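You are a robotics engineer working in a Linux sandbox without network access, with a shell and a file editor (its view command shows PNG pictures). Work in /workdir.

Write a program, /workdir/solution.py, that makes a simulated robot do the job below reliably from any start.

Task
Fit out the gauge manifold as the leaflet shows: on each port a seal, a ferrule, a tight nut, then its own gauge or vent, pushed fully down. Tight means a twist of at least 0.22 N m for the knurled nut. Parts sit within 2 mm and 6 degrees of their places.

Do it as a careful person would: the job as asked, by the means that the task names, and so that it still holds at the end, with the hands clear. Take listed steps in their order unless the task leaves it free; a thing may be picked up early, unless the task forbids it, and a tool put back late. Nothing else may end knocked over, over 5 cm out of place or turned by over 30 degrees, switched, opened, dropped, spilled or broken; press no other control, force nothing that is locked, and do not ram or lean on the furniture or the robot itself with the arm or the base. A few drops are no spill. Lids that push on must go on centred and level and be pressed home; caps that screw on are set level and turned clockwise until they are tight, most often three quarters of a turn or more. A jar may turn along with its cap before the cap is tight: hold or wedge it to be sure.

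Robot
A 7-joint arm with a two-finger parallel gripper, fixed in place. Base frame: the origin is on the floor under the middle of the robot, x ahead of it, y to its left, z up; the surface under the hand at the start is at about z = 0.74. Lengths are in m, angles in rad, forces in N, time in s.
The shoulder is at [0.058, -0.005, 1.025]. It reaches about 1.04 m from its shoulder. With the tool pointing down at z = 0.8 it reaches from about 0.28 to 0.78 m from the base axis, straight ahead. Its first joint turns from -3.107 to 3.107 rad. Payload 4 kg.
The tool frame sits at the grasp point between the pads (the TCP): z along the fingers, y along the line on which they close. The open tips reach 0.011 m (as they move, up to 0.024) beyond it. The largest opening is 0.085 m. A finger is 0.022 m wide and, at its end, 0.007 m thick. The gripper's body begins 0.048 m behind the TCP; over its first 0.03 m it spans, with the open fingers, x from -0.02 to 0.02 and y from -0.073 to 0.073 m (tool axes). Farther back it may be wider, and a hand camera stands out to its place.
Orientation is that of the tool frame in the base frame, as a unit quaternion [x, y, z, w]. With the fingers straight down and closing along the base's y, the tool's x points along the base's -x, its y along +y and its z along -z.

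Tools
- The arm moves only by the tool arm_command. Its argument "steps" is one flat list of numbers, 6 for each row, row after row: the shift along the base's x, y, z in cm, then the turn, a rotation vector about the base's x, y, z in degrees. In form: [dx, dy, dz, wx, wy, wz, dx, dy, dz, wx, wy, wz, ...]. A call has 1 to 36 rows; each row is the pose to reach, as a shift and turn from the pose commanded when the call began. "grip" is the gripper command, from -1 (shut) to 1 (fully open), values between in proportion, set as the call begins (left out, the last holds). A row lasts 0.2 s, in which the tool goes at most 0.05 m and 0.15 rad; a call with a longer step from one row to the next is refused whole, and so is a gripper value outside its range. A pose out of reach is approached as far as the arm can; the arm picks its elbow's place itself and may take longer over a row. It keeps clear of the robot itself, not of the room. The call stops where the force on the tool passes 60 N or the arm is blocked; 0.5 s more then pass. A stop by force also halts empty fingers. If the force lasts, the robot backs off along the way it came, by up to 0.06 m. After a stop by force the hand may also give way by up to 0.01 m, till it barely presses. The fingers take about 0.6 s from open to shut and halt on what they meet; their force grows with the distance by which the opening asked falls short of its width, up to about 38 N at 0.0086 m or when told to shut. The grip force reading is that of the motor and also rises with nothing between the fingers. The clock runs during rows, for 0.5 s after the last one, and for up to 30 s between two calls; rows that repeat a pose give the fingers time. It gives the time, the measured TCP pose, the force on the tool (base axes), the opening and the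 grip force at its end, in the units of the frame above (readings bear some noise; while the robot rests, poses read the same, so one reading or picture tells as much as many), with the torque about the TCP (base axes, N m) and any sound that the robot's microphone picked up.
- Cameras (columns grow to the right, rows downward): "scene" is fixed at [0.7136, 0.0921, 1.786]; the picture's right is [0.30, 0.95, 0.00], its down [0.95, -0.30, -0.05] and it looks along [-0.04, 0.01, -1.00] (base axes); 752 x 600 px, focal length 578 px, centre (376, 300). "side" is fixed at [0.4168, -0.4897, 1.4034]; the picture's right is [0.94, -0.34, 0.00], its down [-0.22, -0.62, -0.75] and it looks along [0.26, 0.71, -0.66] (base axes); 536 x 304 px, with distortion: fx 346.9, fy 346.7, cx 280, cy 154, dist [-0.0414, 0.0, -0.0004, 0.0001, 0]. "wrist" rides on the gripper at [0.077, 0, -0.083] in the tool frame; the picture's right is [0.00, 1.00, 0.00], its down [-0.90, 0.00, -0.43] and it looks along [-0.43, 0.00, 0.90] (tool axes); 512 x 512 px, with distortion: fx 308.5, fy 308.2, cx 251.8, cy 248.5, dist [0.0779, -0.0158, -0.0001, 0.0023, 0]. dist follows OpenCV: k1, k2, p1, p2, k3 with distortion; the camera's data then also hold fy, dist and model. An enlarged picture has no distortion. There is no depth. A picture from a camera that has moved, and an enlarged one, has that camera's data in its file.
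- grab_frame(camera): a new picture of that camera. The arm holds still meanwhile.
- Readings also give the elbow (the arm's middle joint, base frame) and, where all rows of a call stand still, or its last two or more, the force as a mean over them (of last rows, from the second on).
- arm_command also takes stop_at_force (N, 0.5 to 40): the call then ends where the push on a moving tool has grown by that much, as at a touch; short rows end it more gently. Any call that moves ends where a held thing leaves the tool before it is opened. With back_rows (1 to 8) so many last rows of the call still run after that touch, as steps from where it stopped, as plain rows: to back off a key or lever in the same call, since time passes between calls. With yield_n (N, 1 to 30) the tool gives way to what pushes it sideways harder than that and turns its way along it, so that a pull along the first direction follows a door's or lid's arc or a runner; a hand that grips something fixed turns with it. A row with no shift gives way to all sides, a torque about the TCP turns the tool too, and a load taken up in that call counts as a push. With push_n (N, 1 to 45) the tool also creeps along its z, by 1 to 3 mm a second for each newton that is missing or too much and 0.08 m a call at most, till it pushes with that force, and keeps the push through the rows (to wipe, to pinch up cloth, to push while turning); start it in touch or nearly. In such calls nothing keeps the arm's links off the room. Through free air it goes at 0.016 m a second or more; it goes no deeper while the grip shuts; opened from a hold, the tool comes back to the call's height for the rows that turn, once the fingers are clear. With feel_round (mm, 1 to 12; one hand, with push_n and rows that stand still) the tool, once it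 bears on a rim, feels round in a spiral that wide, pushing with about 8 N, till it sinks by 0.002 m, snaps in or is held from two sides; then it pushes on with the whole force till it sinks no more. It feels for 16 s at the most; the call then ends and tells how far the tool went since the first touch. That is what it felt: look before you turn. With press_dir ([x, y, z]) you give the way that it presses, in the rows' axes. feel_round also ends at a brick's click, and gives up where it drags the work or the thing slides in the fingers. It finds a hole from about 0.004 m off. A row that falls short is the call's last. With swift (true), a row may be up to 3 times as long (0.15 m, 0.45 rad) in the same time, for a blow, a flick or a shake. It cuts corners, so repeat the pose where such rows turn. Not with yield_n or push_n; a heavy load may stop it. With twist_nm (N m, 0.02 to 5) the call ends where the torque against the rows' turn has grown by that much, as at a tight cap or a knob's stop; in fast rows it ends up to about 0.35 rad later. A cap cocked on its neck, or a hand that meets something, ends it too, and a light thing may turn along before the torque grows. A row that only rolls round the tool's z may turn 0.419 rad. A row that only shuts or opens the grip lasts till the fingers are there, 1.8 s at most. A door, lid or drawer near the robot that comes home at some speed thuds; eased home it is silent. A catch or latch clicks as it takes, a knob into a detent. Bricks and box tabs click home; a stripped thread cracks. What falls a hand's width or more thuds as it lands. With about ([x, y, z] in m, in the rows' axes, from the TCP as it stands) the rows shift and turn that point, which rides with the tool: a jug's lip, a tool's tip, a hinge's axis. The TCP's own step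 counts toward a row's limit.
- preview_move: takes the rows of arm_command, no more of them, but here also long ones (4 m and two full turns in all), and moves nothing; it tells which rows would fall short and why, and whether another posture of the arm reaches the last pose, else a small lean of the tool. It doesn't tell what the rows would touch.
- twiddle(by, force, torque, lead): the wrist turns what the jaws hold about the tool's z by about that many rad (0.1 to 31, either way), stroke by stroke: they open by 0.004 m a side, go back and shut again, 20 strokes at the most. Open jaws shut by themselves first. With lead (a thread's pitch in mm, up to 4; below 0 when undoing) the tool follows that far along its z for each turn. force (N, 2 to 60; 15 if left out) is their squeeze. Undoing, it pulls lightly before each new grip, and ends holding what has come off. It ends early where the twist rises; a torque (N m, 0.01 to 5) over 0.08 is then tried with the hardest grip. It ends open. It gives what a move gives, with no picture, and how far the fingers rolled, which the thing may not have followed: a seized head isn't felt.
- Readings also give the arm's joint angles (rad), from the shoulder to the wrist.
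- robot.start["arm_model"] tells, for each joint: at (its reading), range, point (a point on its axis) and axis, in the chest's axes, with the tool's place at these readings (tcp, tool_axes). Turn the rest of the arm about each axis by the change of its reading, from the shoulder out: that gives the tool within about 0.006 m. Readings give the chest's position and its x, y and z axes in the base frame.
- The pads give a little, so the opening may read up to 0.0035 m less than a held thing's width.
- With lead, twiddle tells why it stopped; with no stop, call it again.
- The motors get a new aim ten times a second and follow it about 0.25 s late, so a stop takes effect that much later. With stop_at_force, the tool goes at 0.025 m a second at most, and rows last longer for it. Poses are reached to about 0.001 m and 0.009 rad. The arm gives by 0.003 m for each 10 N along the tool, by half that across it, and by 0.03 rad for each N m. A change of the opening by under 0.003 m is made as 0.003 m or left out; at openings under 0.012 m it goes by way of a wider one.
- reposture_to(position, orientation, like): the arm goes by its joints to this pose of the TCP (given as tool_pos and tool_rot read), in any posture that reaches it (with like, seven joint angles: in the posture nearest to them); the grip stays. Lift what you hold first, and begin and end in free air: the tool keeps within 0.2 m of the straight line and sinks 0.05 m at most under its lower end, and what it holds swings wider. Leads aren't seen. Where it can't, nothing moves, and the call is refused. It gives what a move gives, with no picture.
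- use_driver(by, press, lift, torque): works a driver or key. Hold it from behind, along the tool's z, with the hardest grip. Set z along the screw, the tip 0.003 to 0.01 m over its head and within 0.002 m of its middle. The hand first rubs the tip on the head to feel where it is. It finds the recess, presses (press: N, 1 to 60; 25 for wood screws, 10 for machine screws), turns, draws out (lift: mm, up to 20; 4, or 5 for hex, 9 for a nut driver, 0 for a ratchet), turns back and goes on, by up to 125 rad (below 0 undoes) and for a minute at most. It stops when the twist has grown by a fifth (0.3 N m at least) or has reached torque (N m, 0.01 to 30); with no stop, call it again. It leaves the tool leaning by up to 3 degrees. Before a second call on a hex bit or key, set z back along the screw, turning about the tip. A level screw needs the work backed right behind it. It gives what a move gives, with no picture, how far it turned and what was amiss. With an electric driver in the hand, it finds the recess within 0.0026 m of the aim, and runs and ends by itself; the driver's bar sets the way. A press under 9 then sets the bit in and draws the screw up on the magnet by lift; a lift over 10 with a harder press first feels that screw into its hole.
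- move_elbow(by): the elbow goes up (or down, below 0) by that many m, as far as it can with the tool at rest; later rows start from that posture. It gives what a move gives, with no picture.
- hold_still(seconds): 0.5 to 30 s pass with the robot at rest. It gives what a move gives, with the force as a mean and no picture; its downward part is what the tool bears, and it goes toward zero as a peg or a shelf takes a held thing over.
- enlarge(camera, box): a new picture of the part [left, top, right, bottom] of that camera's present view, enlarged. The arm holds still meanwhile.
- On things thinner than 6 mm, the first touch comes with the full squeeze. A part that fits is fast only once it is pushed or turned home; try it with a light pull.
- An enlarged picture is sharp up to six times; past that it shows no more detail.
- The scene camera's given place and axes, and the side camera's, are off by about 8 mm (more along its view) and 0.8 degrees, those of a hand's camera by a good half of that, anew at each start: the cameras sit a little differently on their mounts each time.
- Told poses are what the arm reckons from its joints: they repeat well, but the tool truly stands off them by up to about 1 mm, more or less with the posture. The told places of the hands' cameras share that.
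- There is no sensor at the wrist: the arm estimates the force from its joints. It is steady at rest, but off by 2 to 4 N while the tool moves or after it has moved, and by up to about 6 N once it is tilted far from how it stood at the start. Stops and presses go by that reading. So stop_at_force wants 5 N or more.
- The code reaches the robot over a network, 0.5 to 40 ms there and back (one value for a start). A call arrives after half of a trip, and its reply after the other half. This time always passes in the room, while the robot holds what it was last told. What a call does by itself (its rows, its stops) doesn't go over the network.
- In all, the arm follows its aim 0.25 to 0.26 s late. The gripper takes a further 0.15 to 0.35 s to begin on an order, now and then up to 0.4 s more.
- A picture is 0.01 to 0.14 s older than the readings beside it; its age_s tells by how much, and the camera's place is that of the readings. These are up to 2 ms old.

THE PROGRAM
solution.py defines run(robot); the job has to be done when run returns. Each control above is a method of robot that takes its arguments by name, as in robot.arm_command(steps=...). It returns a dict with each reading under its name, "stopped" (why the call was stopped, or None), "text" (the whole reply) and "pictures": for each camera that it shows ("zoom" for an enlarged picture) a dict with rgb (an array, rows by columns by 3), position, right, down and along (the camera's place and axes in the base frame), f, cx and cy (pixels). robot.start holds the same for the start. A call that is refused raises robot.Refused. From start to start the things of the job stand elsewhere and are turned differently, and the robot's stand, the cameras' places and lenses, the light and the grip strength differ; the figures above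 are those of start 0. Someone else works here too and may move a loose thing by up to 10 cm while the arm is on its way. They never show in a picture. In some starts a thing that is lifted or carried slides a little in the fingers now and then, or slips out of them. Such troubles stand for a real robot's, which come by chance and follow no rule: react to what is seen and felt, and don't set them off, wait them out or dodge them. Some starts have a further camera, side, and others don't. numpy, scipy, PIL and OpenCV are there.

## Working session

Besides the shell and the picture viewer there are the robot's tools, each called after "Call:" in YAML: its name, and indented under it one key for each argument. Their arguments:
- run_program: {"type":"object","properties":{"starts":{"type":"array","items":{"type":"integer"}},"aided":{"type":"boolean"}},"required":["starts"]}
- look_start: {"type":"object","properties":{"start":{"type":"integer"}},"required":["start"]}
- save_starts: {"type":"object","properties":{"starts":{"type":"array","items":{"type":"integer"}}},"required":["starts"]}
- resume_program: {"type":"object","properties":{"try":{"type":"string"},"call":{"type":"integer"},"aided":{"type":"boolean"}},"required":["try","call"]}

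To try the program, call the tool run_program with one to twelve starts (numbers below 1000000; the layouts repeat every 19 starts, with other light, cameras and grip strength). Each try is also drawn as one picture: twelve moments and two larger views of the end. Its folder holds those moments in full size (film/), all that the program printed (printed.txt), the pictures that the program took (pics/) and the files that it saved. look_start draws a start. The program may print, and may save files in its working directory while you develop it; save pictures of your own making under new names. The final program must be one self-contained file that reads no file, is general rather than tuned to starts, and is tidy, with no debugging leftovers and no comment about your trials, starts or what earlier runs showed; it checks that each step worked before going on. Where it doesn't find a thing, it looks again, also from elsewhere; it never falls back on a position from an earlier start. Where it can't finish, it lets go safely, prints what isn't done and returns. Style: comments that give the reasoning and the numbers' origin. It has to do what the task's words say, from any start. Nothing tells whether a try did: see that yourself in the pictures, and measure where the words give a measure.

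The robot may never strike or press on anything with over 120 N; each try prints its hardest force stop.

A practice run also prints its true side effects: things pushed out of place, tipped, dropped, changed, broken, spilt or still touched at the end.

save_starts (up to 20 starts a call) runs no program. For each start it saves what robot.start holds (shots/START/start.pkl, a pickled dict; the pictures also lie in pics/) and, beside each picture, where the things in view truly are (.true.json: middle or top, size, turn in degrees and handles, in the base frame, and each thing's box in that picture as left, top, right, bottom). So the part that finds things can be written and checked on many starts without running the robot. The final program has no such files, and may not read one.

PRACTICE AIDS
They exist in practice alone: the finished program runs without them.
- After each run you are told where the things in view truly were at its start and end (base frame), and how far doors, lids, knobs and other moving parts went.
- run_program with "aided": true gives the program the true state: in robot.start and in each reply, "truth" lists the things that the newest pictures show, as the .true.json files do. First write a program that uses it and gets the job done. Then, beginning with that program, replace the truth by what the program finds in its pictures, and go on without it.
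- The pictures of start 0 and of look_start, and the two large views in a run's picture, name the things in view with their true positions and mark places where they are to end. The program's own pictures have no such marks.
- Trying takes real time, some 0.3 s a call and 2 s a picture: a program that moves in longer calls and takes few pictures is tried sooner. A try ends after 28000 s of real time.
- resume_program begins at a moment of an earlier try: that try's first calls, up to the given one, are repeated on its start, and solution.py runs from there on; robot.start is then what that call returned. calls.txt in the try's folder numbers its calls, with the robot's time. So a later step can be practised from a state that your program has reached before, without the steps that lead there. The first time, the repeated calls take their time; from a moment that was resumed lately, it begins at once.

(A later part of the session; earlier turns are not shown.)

```bash
cd /workdir; for s in 41 42 43 44 45; do echo "## $s"; grep -h "TEST DROP\|TROUBLE\|righting\|\] search\|\] pinch\|resync\|set aside\|STOP" runs/036_start$s/log.txt | grep -v "test drop\|search \[\] \[\]" | cut -c1-190 | head -${N:-26}; done
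```

```text
## 41
[91] TEST DROP seal 0.6 [ 0.4671 -0.4399  0.8958]
[129] search [] [('seal', array([0.8482, 0.0037, 0.742 ]))]
[131] TROUBLE there is no seal where one seemed to be
[165] search [] [('seal', array([ 0.4932, -0.4384,  0.7688]))]
[167] righting seal [ 0.477  -0.4455  0.7956] steep True flip False rise 3 0 tilt 0 0 seat [ 0.2155 -0.4841  0.74  ]
[172] TROUBLE the fingers missed the fallen seal
[207] search [] [('seal', array([0.8484, 0.0043, 0.742 ]))]
[209] TROUBLE there is no seal where one seemed to be
[243] search [] [('seal', array([ 0.4857, -0.444 ,  0.797 ]))]
[245] righting seal [ 0.4762 -0.4463  0.7957] steep True flip False rise 1.5 0 tilt 0 0 seat [ 0.2155 -0.4841  0.74  ]
[250] TROUBLE the fingers missed the fallen seal
[285] search [] [('seal', array([ 0.606 , -0.3245,  0.7689]))]
[287] TROUBLE there is no room to take the fallen seal
[321] search [] [('seal', array([0.9228, 0.0494, 0.742 ]))]
[323] TROUBLE there is no seal where one seemed to be
[357] search [] [('seal', array([ 0.607 , -0.3234,  0.7688]))]
[359] righting seal [ 0.6172 -0.2927  0.8155] steep True flip False rise 3 0 tilt 0 0 seat [ 0.2155 -0.4841  0.74  ]
[364] TROUBLE the fingers missed the fallen seal
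[399] search [] [('seal', array([ 0.1835, -0.1873,  0.742 ]))]
[401] righting seal [ 0.189  -0.2072  0.74  ] steep True flip False rise 0 0 tilt -40 0 seat [ 0.2155 -0.4841  0.74  ]
[406] TROUBLE the fingers missed the fallen seal
[441] search [] [('seal', array([ 0.3983, -0.4633,  0.7494]))]
[443] TROUBLE there is no seal where one seemed to be
[477] search [] [('seal', array([ 0.1604, -0.535 ,  0.742 ]))]
[479] TROUBLE there is no seal where one seemed to be
[513] search [] [('seal', array([ 0.4172, -0.4439,  0.7848]))]
## 42
[42] TEST DROP seal 0 [ 0.5098 -0.1295  0.889 ]
[56] TEST DROP seal 0.6 [ 0.5582 -0.0613  0.8952]
[123] STOP [ 0.2963 -3.4353  0.0083] 14 [ 0.2   0.7  -0.42  1.39  0.3   1.12 -0.68] [ 0.44  0.66  0.    1.4   0.    1.09 -0.45] [-0.3, -0.5, 1.7] stopped in row 13: the held thing left the t
[123] TROUBLE stopped in row 13: the held thing left the tool; the commanded pose is now the measured one
[136] set aside thermal gauge [0.3888 0.2538 0.7941] [0.3845 0.3708 0.7401] False
[174] TEST DROP ferrule 0 [0.6876 0.0506 0.8901]
[187] TEST DROP ferrule 0 [0.6854 0.0835 0.891 ]
[271] TEST DROP nut 0.3 [0.5249 0.1269 0.8897]
[337] TEST DROP nut 0.6 [0.5455 0.0234 0.892 ]
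[453] TROUBLE the nut does not lie as it seemed to
[458] righting nut [0.4753 0.2537 0.7401] steep False flip True rise 0 0 tilt -50 0 seat [0.3987 0.2977 0.7606]
[462] pinch 0.0408 42.4 [0.1 0.4 0.1]
[534] TEST DROP cold cathode gauge 0 [0.5602 0.4295 0.9022]
[559] resync True [ 1.0834 -0.0958  6.4649]
[560] resync False [ 1.0834 -0.0958  6.4649]
[562] resync True [-0.5166  0.0042 -7.7351]
[563] resync False [-0.5166 -0.0958 -7.8351]
[583] resync True [0.2773 0.6292 5.9649]
[584] resync False [0.2773 0.6292 5.9649]
[586] resync True [ -0.1227  -1.2708 -12.0351]
[587] resync False [ -0.1227  -1.2708 -12.1351]
[595] STOP [ -1.5412  -0.1761 -66.3405] 9 [ 0.45  0.69 -0.67  1.56  0.47  1.05 -0.72] [ 0.85  0.59  0.    1.58 -0.    0.97 -0.32] [-0.7, -0.1, -1.8] stopped in row 6: the held thing left the
[595] TROUBLE stopped in row 6: the held thing left the tool; the commanded pose is now the measured one
[637] resync True [0.8644 0.5042 6.1649]
[638] resync False [0.8644 0.3042 6.1649]
[640] resync True [ -1.7356  -0.9958 -13.0351]
## 43
[59] TEST DROP seal 0 [ 0.6855 -0.019   0.8898]
[89] TEST DROP seal 0 [0.6616 0.0344 0.889 ]
[118] TROUBLE the fingers missed the seal
[124] righting seal [ 0.6757 -0.0029  0.7454] steep False flip False rise 3 0 tilt 0 0 seat [0.4757 0.0602 0.7401]
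[128] pinch 0.0127 33.7 [-0.9 -0.1  2.4]
[162] TEST DROP ferrule 0.6 [0.6053 0.2508 0.8947]
[192] TEST DROP ferrule 0 [0.5904 0.6621 0.8932]
[239] TROUBLE the fingers missed the ferrule
[245] righting ferrule [0.5948 0.6506 0.7401] steep False flip False rise 0 0 tilt 30 0 seat [0.4757 0.0602 0.7401]
[249] pinch 0.0271 33.8 [0.4 0.7 0.4]
[282] TEST DROP nut 0 [0.4789 0.195  0.8881]
[296] TEST DROP nut 0.3 [0.5263 0.1846 0.8908]
[306] TROUBLE the nut does not lie as it seemed to
[536] resync True [-0.2329  0.2846  6.2197]
[537] resync False [-0.2329  0.2846  6.2197]
[539] resync True [ -0.7329  -0.7154 -12.0803]
[540] resync False [ -0.7329  -0.7154 -12.1803]
[560] resync True [0.9221 0.2595 6.2197]
[561] resync False [0.9221 0.2595 6.2197]
[563] resync True [ -1.2779  -0.5405 -12.4803]
[564] resync False [ -1.2779  -0.5405 -12.5803]
[584] resync True [0.6321 0.6346 6.4197]
[585] resync False [0.6321 0.6346 6.4197]
[587] resync True [ -0.7679  -0.8654 -12.5803]
[588] resync False [ -0.7679  -0.8654 -12.5803]
[608] resync True [-0.3379  0.4596  6.4197]
## 44
[85] TEST DROP seal 0 [ 0.6899 -0.141   0.889 ]
[95] righting seal [ 0.6908 -0.1648  0.7459] steep False flip False rise 0 [-0.    -0.007  0.   ] tilt -40 0 seat [0.4744 0.5113 0.7401]
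[99] pinch 0.012 28.1 [ 1.4 -0.8 -1.2]
[116] TEST DROP seal 0.6 [0.5777 0.4143 0.8952]
[147] TEST DROP ferrule 0.6 [0.6084 0.2021 0.8952]
[185] search [] [('ferrule', array([0.5529, 0.2253, 0.7451]))]
[187] righting ferrule [0.5575 0.228  0.7401] steep True flip False rise 0 0 tilt 0 0 seat [0.4744 0.5113 0.7401]
[191] pinch 0.028 27.6 [1.1 1.1 1.6]
[232] search [] [('ferrule', array([0.4699, 0.5161, 0.7451]))]
[234] righting ferrule [0.4746 0.5107 0.7401] steep True flip False rise 0 0 tilt 0 0 seat [0.4744 0.5113 0.7401]
[238] pinch 0.01 27.7 [2.6 0.9 1. ]
[258] TEST DROP ferrule 0.3 [0.5689 0.3879 0.8931]
[342] TEST DROP nut 0.85 [0.6486 0.1003 0.8939]
[410] TEST DROP nut 0.85 [0.6283 0.1215 0.8944]
[448] search [] [('nut', array([0.1169, 0.5478, 0.7491]))]
[450] TROUBLE there is no nut where one seemed to be
[484] search [] [('nut', array([0.1186, 0.5475, 0.7491]))]
[486] TROUBLE there is no nut where one seemed to be
[520] search [] [('nut', array([0.3712, 0.4264, 0.7491]))]
[522] TROUBLE there is no nut where one seemed to be
[556] search [] [('nut', array([0.3705, 0.4274, 0.7491]))]
[558] TROUBLE there is no nut where one seemed to be
[592] search ['nut'] []
[730] search [] [('nut', array([ 0.7215, -0.2352,  0.7491]))]
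[732] TROUBLE there is no nut where one seemed to be
[766] search ['nut'] []
## 45
[103] TEST DROP ferrule 0.85 [0.622  0.1786 0.8967]
[141] search [] [('ferrule', array([0.6183, 0.1902, 0.8007]))]
[143] righting ferrule [0.6201 0.1925 0.796 ] steep False flip False rise 0 0 tilt 0 0 seat [ 0.4942 -0.0207  0.7401]
[147] pinch 0.0276 40.3 [-1.3  0.4  0.2]
[198] TEST DROP ferrule 0.3 [0.5055 0.3832 0.8917]
[238] set aside thermal gauge [0.6863 0.3823 0.7941] [0.4343 0.4193 0.7401] False
[259] TEST DROP nut 0 [0.4625 0.2891 0.8876]
[273] STOP [-0.1685 -0.2364  0.3   ] 8 [-0.08  0.78 -0.56  1.32  0.42  1.16  0.01] [ 0.21  0.7   0.    1.33 -0.    1.11  0.32] [-0.6, 2.2, 0.0] stopped in row 8: the held thing left the tool
[273] TROUBLE stopped in row 8: the held thing left the tool; the commanded pose is now the measured one
[284] TEST DROP nut 0.3 [0.574  0.1096 0.8898]
[401] STOP [ -0.8055   0.2637 -53.0707] 9 [-0.24  0.66 -0.68  1.87  0.56  0.8  -0.21] [ 0.22  0.55  0.    1.89 -0.01  0.7   0.31] [-0.8, 0.4, -0.1] stopped in row 6: the held thing left the 
[401] TROUBLE stopped in row 6: the held thing left the tool; the commanded pose is now the measured one
[518] TEST DROP thermal gauge 0 [0.4273 0.4115 0.9059]
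[543] resync True [0.5995 0.1858 6.302 ]
[544] resync False [ 0.5995 -0.0142  6.302 ]
[546] resync True [ -0.4005  -0.2142 -13.698 ]
[547] resync False [ -0.4005  -0.2142 -13.598 ]
[567] resync True [1.0421 0.1108 6.402 ]
[568] resync False [1.0421 0.1108 6.402 ]
[570] resync True [ -1.5579  -0.0892 -12.198 ]
[571] resync False [ -1.4579  -0.0892 -12.198 ]
[591] resync True [0.3634 0.1858 6.302 ]
[592] resync False [0.3634 0.1858 6.302 ]
[594] resync True [ -1.7366  -1.0142 -12.698 ]
[595] resync False [ -1.7366  -1.0142 -12.798 ]
[617] resync True [0.7208 0.3108 6.302 ]
```

```bash
cd /workdir; for s in 46 47 48 49 50 56 59; do echo "## $s"; grep -h "TEST DROP\|TROUBLE\|righting\|\] search\|\] pinch\|set aside\|STOP" runs/036_start$s/log.txt | grep -v "test drop\|search \[\] \[\]" | cut -c1-150 | head -${N:-24}; done
```

```text
## 46
[68] TEST DROP seal 0.85 [ 0.5146 -0.327   0.8989]
[106] search [] [('seal', array([ 0.6338, -0.2267,  0.773 ]))]
[108] TROUBLE there is no room to take the fallen seal
[142] search [] [('seal', array([ 0.6344, -0.2262,  0.773 ]))]
[144] TROUBLE there is no room to take the fallen seal
[178] search [] [('seal', array([ 0.4412, -0.3493,  0.7492]))]
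[180] righting seal [ 0.4498 -0.3765  0.7956] steep True flip False rise 3 0 tilt 0 0 seat [ 0.3498 -0.307   0.74  ]
[185] TROUBLE the fingers missed the fallen seal
[220] search [] [('seal', array([ 0.4421, -0.3486,  0.748 ]))]
[222] righting seal [ 0.449  -0.3754  0.7957] steep True flip False rise 1.5 0 tilt 0 0 seat [ 0.3498 -0.307   0.74  ]
[227] TROUBLE the fingers missed the fallen seal
[262] search [] [('seal', array([ 0.6381, -0.1521,  0.7432]))]
[264] righting seal [ 0.6506 -0.1693  0.8158] steep True flip False rise 0 [0.0035 0.0061 0.    ] tilt -40 0 seat [ 0.3498 -0.307   0.74  ]
[269] TROUBLE the fingers missed the fallen seal
[304] search [] [('seal', array([ 0.1593, -0.4191,  0.742 ]))]
[306] TROUBLE there is no seal where one seemed to be
[342] search [] [('seal', array([ 0.638 , -0.1528,  0.742 ]))]
[344] righting seal [ 0.6509 -0.1686  0.8157] steep True flip False rise 0 [0.0035 0.0061 0.    ] tilt -40 0 seat [ 0.3498 -0.307   0.74  ]
[349] TROUBLE the fingers missed the fallen seal
[384] search [] [('seal', array([ 0.5339, -0.2575,  0.7837]))]
[386] righting seal [ 0.5395 -0.2814  0.816 ] steep True flip False rise 0 [0.0035 0.0061 0.    ] tilt -40 0 seat [ 0.3498 -0.307   0.74  ]
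[391] TROUBLE the fingers missed the fallen seal
[426] search [] [('seal', array([ 0.4274, -0.3626,  0.7849]))]
[428] TROUBLE there is no seal where one seemed to be
## 47
[52] TEST DROP seal 0.6 [ 0.6891 -0.0331  0.8965]
[62] TROUBLE the seal does not lie as it seemed to
[67] righting seal [ 0.7108 -0.1662  0.7459] steep True flip False rise 1.5 [0.    0.007 0.   ] tilt 40 0 seat [0.5056 0.1496 0.7401]
[71] pinch 0.0025 28.3 [-1.8  1.5  5.1]
[91] TEST DROP seal 0.3 [0.5546 0.1201 0.8919]
[209] TEST DROP ferrule 0.85 [0.6782 0.2379 0.8965]
[223] TEST DROP ferrule 0.6 [0.6704 0.2524 0.8968]
[328] TEST DROP nut 0.85 [0.6972 0.0515 0.895 ]
[366] search [] [('nut', array([0.7975, 0.0176, 0.7491]))]
[368] righting nut [0.7941 0.0235 0.7401] steep True flip False rise 0 0 tilt 10 0 seat [0.4856 0.1096 0.7401]
[372] pinch 0.0179 33.8 [1.6 0.6 3.9]
[444] TEST DROP nut 0.3 [ 0.6072 -0.006   0.8909]
[562] TEST DROP thermocouple gauge 0 [0.4931 0.2883 0.8964]
[647] STOP [ -6.909   -3.2559 -61.5876] 34 [ 0.46  1.16 -0.12  0.59  0.12  0.75 -0.01] [ 0.49  1.16  0.    0.6  -0.03  0.75  0.04] [2.5, 0.2, -2.8] st
[647] TROUBLE stopped in row 34: the arm was blocked; the commanded pose is now the measured one
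[648] STOP [ 4.3106  2.4001 35.1   ] 26 [-0.72  0.76 -0.78  1.42 -0.23  0.86  1.36] [-0.3   0.63  0.    1.44 -0.83  1.07  1.77] [2.0, -1.9, -1.3] time
[648] TROUBLE the arm fell short
## 48
[69] TEST DROP seal 0.6 [ 0.7064 -0.0453  0.896 ]
[94] righting seal [ 0.7372 -0.0045  0.7399] steep False flip False rise 0 [0.    0.007 0.   ] tilt 0 0 seat [0.5461 0.4192 0.7399]
[98] pinch 0.0127 21.6 [-1.   2.2  3.3]
[111] TROUBLE the seal does not lie as it seemed to
[120] TROUBLE the fingers missed the seal
[126] righting seal [0.591  0.3873 0.7399] steep False flip False rise 0 0 tilt 0 0 seat [0.5461 0.4192 0.7399]
[130] pinch 0.0127 22.5 [-0.9  1.6  1.9]
[147] TEST DROP seal 0.6 [0.6419 0.2823 0.896 ]
[155] righting seal [0.6323 0.278  0.7399] steep False flip False rise 0 0 tilt 0 0 seat [0.5461 0.4192 0.7399]
[159] pinch 0.0127 21.8 [-2.6  1.8  2.1]
[210] TEST DROP ferrule 0.3 [0.6239 0.0519 0.8926]
[224] TEST DROP ferrule 0.6 [0.6556 0.0344 0.895 ]
[445] TEST DROP nut 0.85 [0.715  0.1157 0.8971]
[456] righting nut [0.8242 0.1045 0.7399] steep False flip True rise 0 [-0.007  0.     0.   ] tilt 40 0.01 seat [0.4915 0.3323 0.7604]
[460] pinch 0.0403 22.1 [-0.1  0.8 -1.5]
[572] TEST DROP thermal gauge 0 [0.7489 0.2141 0.904 ]
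## 49
[35] TEST DROP seal 0.85 [ 0.5872 -0.0326  0.8991]
[65] STOP [ 0.2226 -0.066  -0.0941] 8 [-0.36  0.85 -0.2   1.08  0.15  1.23  0.12] [-0.27  0.84  0.    1.08 -0.    1.23  0.21] [-0.7, 0.4, -2.4] stoppe
[65] TROUBLE stopped in row 8: the held thing left the tool; the commanded pose is now the measured one
[76] TEST DROP seal 0.6 [ 0.6247 -0.037   0.8961]
[105] TROUBLE the fingers missed the seal
[128] righting seal [ 0.6345 -0.1304  0.74  ] steep False flip False rise 0 [0.    0.007 0.   ] tilt -40 0 seat [0.4052 0.4089 0.74  ]
[132] pinch 0.0124 41.3 [-0.3  0.8  4.8]
[167] TEST DROP ferrule 0.85 [0.5723 0.0102 0.896 ]
[205] search [] [('ferrule', array([0.5329, 0.0885, 0.745 ]))]
[207] righting ferrule [0.5358 0.0929 0.74  ] steep True flip False rise 0 0 tilt 0 0 seat [0.4648 0.1288 0.74  ]
[211] pinch 0.01 40.9 [-0.1  2.  -0.8]
[264] TEST DROP ferrule 0 [ 0.4765 -0.0009  0.8911]
[294] STOP [-0.4816  0.1389 -4.1694] 9 [ 0.23  0.65 -0.78  1.72  0.53  0.99  1.77] [ 0.73  0.51  0.    1.74 -0.    0.89  2.25] [0.8, 3.0, -2.9] stoppe
[294] TROUBLE stopped in row 8: the held thing left the tool; the commanded pose is now the measured one
[322] TEST DROP nut 0.3 [ 0.5407 -0.0573  0.8898]
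[440] TEST DROP nut 0.85 [0.5832 0.1701 0.8946]
[478] search [] [('nut', array([ 0.7807, -0.6199,  0.749 ]))]
[480] TROUBLE there is no nut where one seemed to be
[514] search [] [('nut', array([ 0.7811, -0.6194,  0.749 ]))]
[516] TROUBLE there is no nut where one seemed to be
[550] search [] [('nut', array([0.3835, 0.6586, 0.749 ]))]
[552] TROUBLE there is no nut where one seemed to be
[586] search [] [('nut', array([0.3826, 0.6568, 0.749 ]))]
[588] TROUBLE there is no nut where one seemed to be
## 50
[47] search ['vent fitting'] []
[54] TEST DROP seal 0 [ 0.6723 -0.098   0.8887]
[67] TEST DROP seal 0 [ 0.6563 -0.0402  0.8894]
[79] TROUBLE the fingers missed the seal
[109] search ['vent fitting'] []
[128] righting seal [0.5863 0.141  0.816 ] steep False flip False rise 1.5 0 tilt 0 0 seat [0.4247 0.2617 0.7401]
[132] pinch 0.002 19.6 [2.4 1.8 3. ]
[165] TROUBLE the seal does not lie as it seemed to
[200] search ['vent fitting'] [('seal', array([0.6085, 0.1354, 0.7672]))]
[202] TROUBLE there is no seal where one seemed to be
[230] search ['vent fitting'] []
[281] search ['vent fitting'] [('seal', array([0.3304, 0.6487, 0.7421]))]
[283] righting seal [0.3339 0.6253 0.7401] steep True flip False rise 0 0 tilt 0 0 seat [0.4247 0.2617 0.7401]
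[287] pinch 0.0256 25.1 [1.2 1.3 5. ]
[302] righting seal [ 0.6766 -0.1184  0.746 ] steep False flip False rise 0 [-0.    -0.007  0.   ] tilt -40 0 seat [0.464  0.1215 0.7401]
[306] pinch 0.012 24.8 [ 1.5 -0.6  0.2]
[352] TROUBLE the seal does not stay where it is seen
[374] TROUBLE the seal does not lie as it seemed to
[395] TROUBLE the seal does not stay where it is seen
[415] TROUBLE the seal does not stay where it is seen
[435] TROUBLE the seal does not stay where it is seen
[455] TROUBLE the seal does not stay where it is seen
[475] TROUBLE the seal does not stay where it is seen
[495] TROUBLE the seal does not stay where it is seen
## 56
[52] TEST DROP seal 0.3 [ 0.7085 -0.1063  0.8925]
[93] STOP [-0.3856  0.2132 -0.2004] 7 [ 0.13  0.98 -0.28  0.92  0.24  1.28 -0.71] [ 0.24  0.96  0.    0.92  0.    1.26 -0.59] [-1.2, 0.4, -0.1] stoppe
[93] TROUBLE stopped in row 7: the held thing left the tool; the commanded pose is now the measured one
[103] TEST DROP seal 0 [0.597  0.1488 0.8889]
[140] TROUBLE the fingers missed the seal
[146] TROUBLE there is no seal where one seemed to be
[148] set aside cold cathode gauge [0.563  0.1979 0.7949] [ 0.485  -0.0494  0.7399] False
[169] STOP [-0.2354  0.0307 -0.1898] 9 [ 0.13  0.68 -0.4   1.48  0.29  1.04 -0.43] [ 0.37  0.63  0.    1.49 -0.    1.01 -0.2 ] [-0.8, 1.3, -1.1] stopp
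[169] TROUBLE stopped in row 9: the held thing left the tool; the commanded pose is now the measured one
[191] TROUBLE there is no seal where one seemed to be
[195] TROUBLE there is no seal where one seemed to be
[199] TROUBLE there is no seal where one seemed to be
[203] righting seal [ 0.7149 -0.099   0.7456] steep False flip False rise 0 [0.    0.007 0.   ] tilt 65 0 seat [0.5446 0.4707 0.7399]
[207] pinch 0.0129 35.9 [-0.1  2.7  0.6]
[209] STOP [ 136.2014 -380.7536    1.9781] 36 [ 0.04  1.22 -0.19  0.32 -0.12  2.05  0.39] [ 0.07  1.19  0.    0.38 -0.28  2.03  0.44] [0.7, -0.7, -0.7
[209] TROUBLE the arm fell short
[210] STOP [ 47.9811 -89.705    4.2784] 25 [ 1.18  1.32  0.48  0.47  0.4   1.79 -1.48] [ 1.08  1.32  0.    0.45  0.82  1.87 -1.57] [-0.1, 1.2, 0.5] st
[211] TROUBLE the seal has slipped out
[246] search [] [('seal', array([ 0.6594, -0.0214,  0.784 ]))]
[248] TROUBLE there is no seal where one seemed to be
[282] search [] [('seal', array([ 0.6596, -0.0332,  0.7466]))]
[284] righting seal [ 0.6837 -0.048   0.7954] steep True flip False rise 3 0 tilt 0 0 seat [0.5446 0.4707 0.7399]
[289] TROUBLE the fingers missed the fallen seal
[324] search [] [('seal', array([ 0.249 , -0.1363,  0.7419]))]
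## 59
[34] STOP [  -1.9982    1.3097 -109.8176] 8 [-0.18  0.95 -0.16  1.25  0.15  0.95 -0.14] [-0.1   0.94  0.    1.26  0.    0.95 -0.04] [-0.1, -1.1, 0.5] 
[34] TROUBLE stopped in row 1: the force on the tool passed its limit at 60 N (the readings are from after the stop); the commanded pose is now the me
[47] TROUBLE the fingers missed the seal
[59] TROUBLE the fingers missed the seal
[65] righting seal [ 0.7143 -0.0509  0.7457] steep False flip False rise 1.5 0 tilt 0 0 seat [0.4353 0.4893 0.7398]
[69] pinch 0.0125 41.2 [ 0.6 -1.8  0.4]
[85] TEST DROP seal 0 [0.4359 0.4904 0.8892]
[99] STOP [0.0449 0.2749 0.3512] 14 [-0.05  0.7  -0.31  1.35  0.22  1.11  0.24] [ 0.13  0.68  0.    1.36 -0.    1.1   0.4 ] [0.1, -0.5, 0.9] stopped i
[99] TROUBLE stopped in row 14: the held thing left the tool; the commanded pose is now the measured one
[109] STOP [ 0.0518  0.4847 -0.5176] 8 [-0.23  0.98 -0.09  0.8   0.08  1.37 -0.  ] [-0.2   0.97  0.    0.8  -0.    1.37  0.03] [-1.1, -0.6, 0.9] stopp
[109] TROUBLE stopped in row 8: the held thing left the tool; the commanded pose is now the measured one
[123] TROUBLE the seal does not lie as it seemed to
[128] righting seal [ 0.7061 -0.1228  0.7457] steep True flip False rise 1.5 [0.    0.007 0.   ] tilt 40 0 seat [0.4353 0.4893 0.7398]
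[132] pinch 0.0024 35.1 [ 0.  -1.5  4. ]
[150] TROUBLE the fingers missed the seal
[156] righting seal [0.4373 0.5083 0.7398] steep False flip False rise 0 0 tilt 0 0 seat [0.4353 0.4893 0.7398]
[160] pinch 0.0125 40.5 [ 0.3 -0.3  2.8]
[175] TROUBLE the fingers missed the seal
[188] TEST DROP seal 0 [0.4235 0.5008 0.8888]
[219] TROUBLE the fingers missed the seal
[225] righting seal [ 0.6517 -0.0338  0.7457] steep False flip False rise 1.5 0 tilt -40 0 seat [0.4353 0.4893 0.7398]
[229] pinch 0.012 40.2 [-0.5 -0.9  1. ]
[261] TROUBLE the fingers missed the seal
[271] TROUBLE the fingers missed the seal
```

```bash
cd /workdir; ls; ls dev dev/src; wc -l dev/src/*; cat dev/b.sh; cat dev/src/a_head.py
```

```text
dev
pics
runs
shots
solution.py
start0
v
dev:
b.sh
ba0.py
base0.py
base1.py
build.sh
cal.pkl
calls.py
cat.py
drops.py
ds.py
e1.py
e2.py
e3.py
e4.py
ed.py
fixed.pkl
hand.py
holds.py
lg.sh
lib.py
mont.py
prof.py
q.py
r.sh
src
src_026
src_029
src_034
src_035
sum.py
t1.py
t10.py
t11.py
t12.py
t13.py
t14.py
t15.py
t2.py
t3.py
t4.py
t5.py
t6.py
t7.py
t8.py
t9.py
vis0.py

dev/src:
a_head.py
b_vision.py
c_world.py
d_arm.py
e_plan.py
f_job.py
rec.py
x1.py
x10.py
x11.py
x2.py
x3.py
x4.py
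x5.py
x6.py
x7.py
x8.py
x9.py
   224 dev/src/a_head.py
   384 dev/src/b_vision.py
   215 dev/src/c_world.py
   214 dev/src/d_arm.py
   144 dev/src/e_plan.py
   677 dev/src/f_job.py
    64 dev/src/rec.py
    16 dev/src/x1.py
    35 dev/src/x10.py
    15 dev/src/x11.py
     2 dev/src/x2.py
    26 dev/src/x3.py
    10 dev/src/x4.py
    31 dev/src/x5.py
    12 dev/src/x6.py
    16 dev/src/x7.py
    17 dev/src/x8.py
     8 dev/src/x9.py
  2110 total
#!/bin/bash
/workdir/dev/build.sh a_head b_vision c_world d_arm e_plan f_job "$@" rec; python3 -m pyflakes /workdir/solution.py 2>/dev/null; python3 -c "exec(open('/workdir/solution.py').read())"
"""Fits out the gauge manifold: a seal, a ferrule, a tight nut and a gauge on each of four ports.

The steps follow the leaflet: all seals, all ferrules, all nuts, then the gauges. The hand camera
is first calibrated on the ports, which are bolted down. From then on each wide picture updates a
list of the loose things, and each grasp is chosen against that list for reach and clearance. A
part is measured on the table, again in the fingers, and last in its place.

Lengths are in m and angles in rad; the tables of shapes are in mm.
"""
import itertools
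from contextlib import suppress
from dataclasses import dataclass, replace
from functools import cached_property

import cv2
import numpy as np
from scipy.optimize import least_squares
from scipy.spatial.transform import Rotation

MM = 0.001
DEG = np.pi / 180
EAST, NORTH, UP = np.eye(3)


class Trouble(Exception):
    """A step did not work; the caller looks again and tries anew."""


class NoRoom(Trouble):
    """No grasp fits; something has to be set aside first."""


class Lost(Trouble):
    """A part is nowhere to be seen."""


# ---------------------------------------------------------------------------------- geometry

def unit(v):
    return v / np.linalg.norm(v, axis=-1, keepdims=True)


def wrap(angle):
    return (angle + np.pi) % (2 * np.pi) - np.pi


def heading(v):
    return np.arctan2(v[..., 1], v[..., 0])


def gap(a, b):
    """Distance as seen from above."""
    return np.linalg.norm((a - b)[..., :2], axis=-1)


def turn(rotvec):
    return Rotation.from_rotvec(rotvec).as_matrix()


def lattice(*axes):
    """All combinations of the given values, one to a row."""
    return np.stack(np.meshgrid(*axes, indexing="ij"), -1).reshape(-1, len(axes)).astype(float)


def circle(radius, z=0.0, n=48):
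    a = np.arange(n) * 2 * np.pi / n
    return np.stack([radius * np.cos(a), radius * np.sin(a), np.full(n, z)], 1)


@dataclass(eq=False)
class Pose:
    """A frame: its origin, and its axes as the columns of R."""
    p: np.ndarray
    R: np.ndarray

    @staticmethod
    def level(p, yaw=0.0):
        return Pose(np.array(p, float), turn(UP * yaw))

    @property
    def axis(self):
        return self.R[:, 2]

    @property
    def yaw(self):
        return heading(self.R[:, 0])

    def __call__(self, local):
        return np.asarray(local) @ self.R.T + self.p

    def __mul__(self, inner):
        return Pose(self(inner.p), self.R @ inner.R)

    def local(self, points):
        return (np.asarray(points) - self.p) @ self.R

    def inverse(self):
        return Pose(self.local(np.zeros(3)), self.R.T)

    def shifted(self, by):
        return Pose(self.p + by, self.R)

    def turned(self, rotvec, pivot):
        R = turn(rotvec)
        return Pose(R @ (self.p - pivot) + pivot, R @ self.R)


# ------------------------------------------------------------------------------------ shapes
# All sizes were measured in enlarged pictures of the calibrated hand camera.

MAT, WHITE, DARK, YELLOW, RED, BLUE, GREEN, OTHER, STEEL, BRASS = range(10)
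SHINE = {STEEL: WHITE, BRASS: YELLOW}   # bare metal has a colour only where it mirrors the ceiling


class Shape:
    """A turned part. Its outline runs up the outside and, for a ring, down the inside, as
    (radius, height over the foot) and, for a gauge, the finish of the stretch that follows."""

    def __init__(self, name, outline, creases, grip_at=0.0):
        self.name = name
        self.outline = np.array([row[:2] for row in outline]) * MM
        self.finishes = [row[-1] for row in outline]
        self.creases = np.array(creases) * MM   # the circles that show as edges
        self.radius, self.height = self.outline.max(0)
        self.grip_at = grip_at * MM             # the height at which the pads bear
        # The section on a 0.25 mm raster, shrunk so that no surface hides itself.
        section = np.zeros((480, 128), np.uint8)
        cv2.fillPoly(section, [np.round(self.outline / (0.25 * MM) + [0, 8]).astype(np.int32)], 1)
        self.section = cv2.erode(section, np.ones((3, 3), np.uint8))

    def hides(self, points, eye):
        """Which points, given in the part's frame, it hides from an eye in that frame."""
        walk = points[:, None] + unit(eye - points)[:, None] * np.geomspace(MM, 0.11, 40)[:, None]
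        r = np.clip(np.hypot(walk[..., 0], walk[..., 1]) / (0.25 * MM) + 0.5, 0, 127).astype(int)
        z = np.clip(walk[..., 2] / (0.25 * MM) + 8.5, 0, 479).astype(int)
        return self.section[z, r].any(1)

    def stretches(self):
        return zip(self.outline, self.outline[1:], self.finishes)

    def edges(self, eye):
        """Points on the visible creases and long flanks, and the way the edge runs at each."""
        points = [circle(r, z, 72) for r, z in self.creases]
        ways = [np.cross(UP, ring) for ring in points]
        for (r0, z0), (r1, z1), _ in self.stretches():
            if r0 == r1 and z1 - z0 > 10 * MM and np.hypot(*eye[:2]) > 1.3 * r0:
                spread = np.arccos(r0 / np.hypot(*eye[:2]))
                for a in heading(eye) + np.array([-spread, spread]):
                    points.append(lattice([r0 * np.cos(a)], [r0 * np.sin(a)], np.arange(z0, z1, MM)))
                    ways.append(np.tile(UP, (len(points[-1]), 1)))
        points, ways = np.vstack(points), unit(np.vstack(ways))
        seen = ~self.hides(points, eye)
        return points[seen], ways[seen]


class Torus(Shape):
    """A ring of round cord: its edges are its outline, which depends on the eye."""

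    def edges(self, eye):
        cord = self.height / 2
        core = circle(self.radius - cord, cord, 72)
        ways = unit(np.cross(UP, core))
        out = cord * unit(np.cross(ways, eye - core))
        return np.vstack([core + out, core - out]), np.vstack([ways, ways])


SEAL = Torus("seal", [(10, 2), (10.6, 0), (13.4, 0), (14, 2), (13.4, 4), (10.6, 4)], creases=[], grip_at=2)
FERRULE = Shape("ferrule", [(14, 0), (14, 9), (13, 10), (10.7, 10), (9.8, 9), (9.8, 0)],
                creases=[(14, 9), (13, 10), (10.7, 10), (9.8, 9)], grip_at=7)
NUT = Shape("nut", [(20.5, 0), (20.5, 17), (19.7, 18), (11.3, 18), (10, 17), (10, 14), (17, 14), (17, 0)],
            creases=[(20.5, 17), (19.7, 18), (11.3, 18), (10, 17)], grip_at=9)
UPENDED_NUT = Shape("upended nut", [(20.5, 0), (20.5, 17), (19.7, 18), (18, 18), (17, 17), (17, 4), (10, 4), (10, 0)],
                    creases=[(20.5, 17), (19.7, 18), (18, 18), (17, 17), (10, 4)])
PORT = Shape("port", [(15, 0), (15, 9), (16.8, 11), (16.8, 19.3), (16.2, 20), (15, 20), (14.2, 19.3),
                      (14.2, 12.8), (10.6, 12.8), (9.9, 12), (9.9, 0)],
             creases=[(16.8, 19.3), (16.2, 20), (15, 20), (14.2, 19.3), (10.6, 12.8)])

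STEM = [(0, 0, OTHER), (9.5, 0, STEEL), (9.5, 42, OTHER)]
VENT = Shape("vent fitting",
             STEM + [(13, 42, BRASS), (13, 70, BRASS), (4.5, 70, OTHER), (4.5, 76, YELLOW),
                     (17.2, 76, YELLOW), (17.2, 90, YELLOW), (15, 92, YELLOW), (0, 92, YELLOW)],
             creases=[(9.5, 0), (13, 42), (13, 70), (17.2, 76), (17, 90), (15, 92)], grip_at=83)
COLD_CATHODE = Shape("cold cathode gauge",
                     STEM + [(17, 42, STEEL), (17, 50, BLUE), (25, 50, BLUE), (25, 94, BLUE),
                             (23, 96, BLUE), (7, 96, STEEL), (7, 110, STEEL), (0, 110, STEEL)],
                     creases=[(9.5, 0), (25, 50), (25, 94), (23, 96), (7, 110)], grip_at=78)
THERMOCOUPLE = Shape("thermocouple gauge",
                     STEM + [(15.8, 42, GREEN), (15.8, 84, GREEN), (14.8, 84, DARK), (14.8, 93, DARK),
                             (14, 94, DARK), (3.8, 94, DARK), (3.8, 105, DARK), (0, 105, DARK)],
                     creases=[(9.5, 0), (15.8, 42), (15.8, 84), (14.8, 93), (14, 94), (3.8, 105)], grip_at=70)
THERMAL = Shape("thermal gauge",
                STEM + [(13, 42, STEEL), (13, 50, RED), (20, 50, RED), (20, 97, RED), (17, 100, RED),
                        (6, 100, DARK), (6, 108, DARK), (0, 108, DARK)],
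                creases=[(9.5, 0), (20, 50), (20, 97), (17, 100), (6, 108)], grip_at=80)

RINGS = (SEAL, FERRULE, NUT)
# In the leaflet's order from the yellow end cap: VENT, HIGH VAC, FORELINE, ROUGH.
GAUGES = (VENT, COLD_CATHODE, THERMOCOUPLE, THERMAL)
PAINT = {VENT: YELLOW, COLD_CATHODE: BLUE, THERMOCOUPLE: GREEN, THERMAL: RED}

# The manifold's frame lies on the table under the middle of its bar, x away from the end cap.
PORT_FEET = np.array([[x, 0, 56] for x in (-120, -40, 40, 120)]) * MM
END_CAP = np.array([-176, 0, 50]) * MM
RIDGE_TOP = 15 * MM            # the seals lie on two ridges that run along their board's x
LEAFLET_SLOPE = np.array([0, np.sin(30 * DEG), np.cos(30 * DEG)])   # from its lower edge, x, up


@dataclass(eq=False)
class Thing:
    """A loose part; the origin of its pose is the middle of its foot."""
    shape: Shape
    pose: Pose
    score: float = 0.0    # how well it matched when it was last seen
    askew: bool = False   # a ring that may not lie flat, or the right way up, as its pose says
    steep: bool = False   # such a ring on its side; then its faces look along the y of its pose

    @property
    def middle(self):
        return self.pose(UP * self.shape.height / 2)

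    @property
    def upright(self):
        return self.pose.axis[2] > 0.7
```

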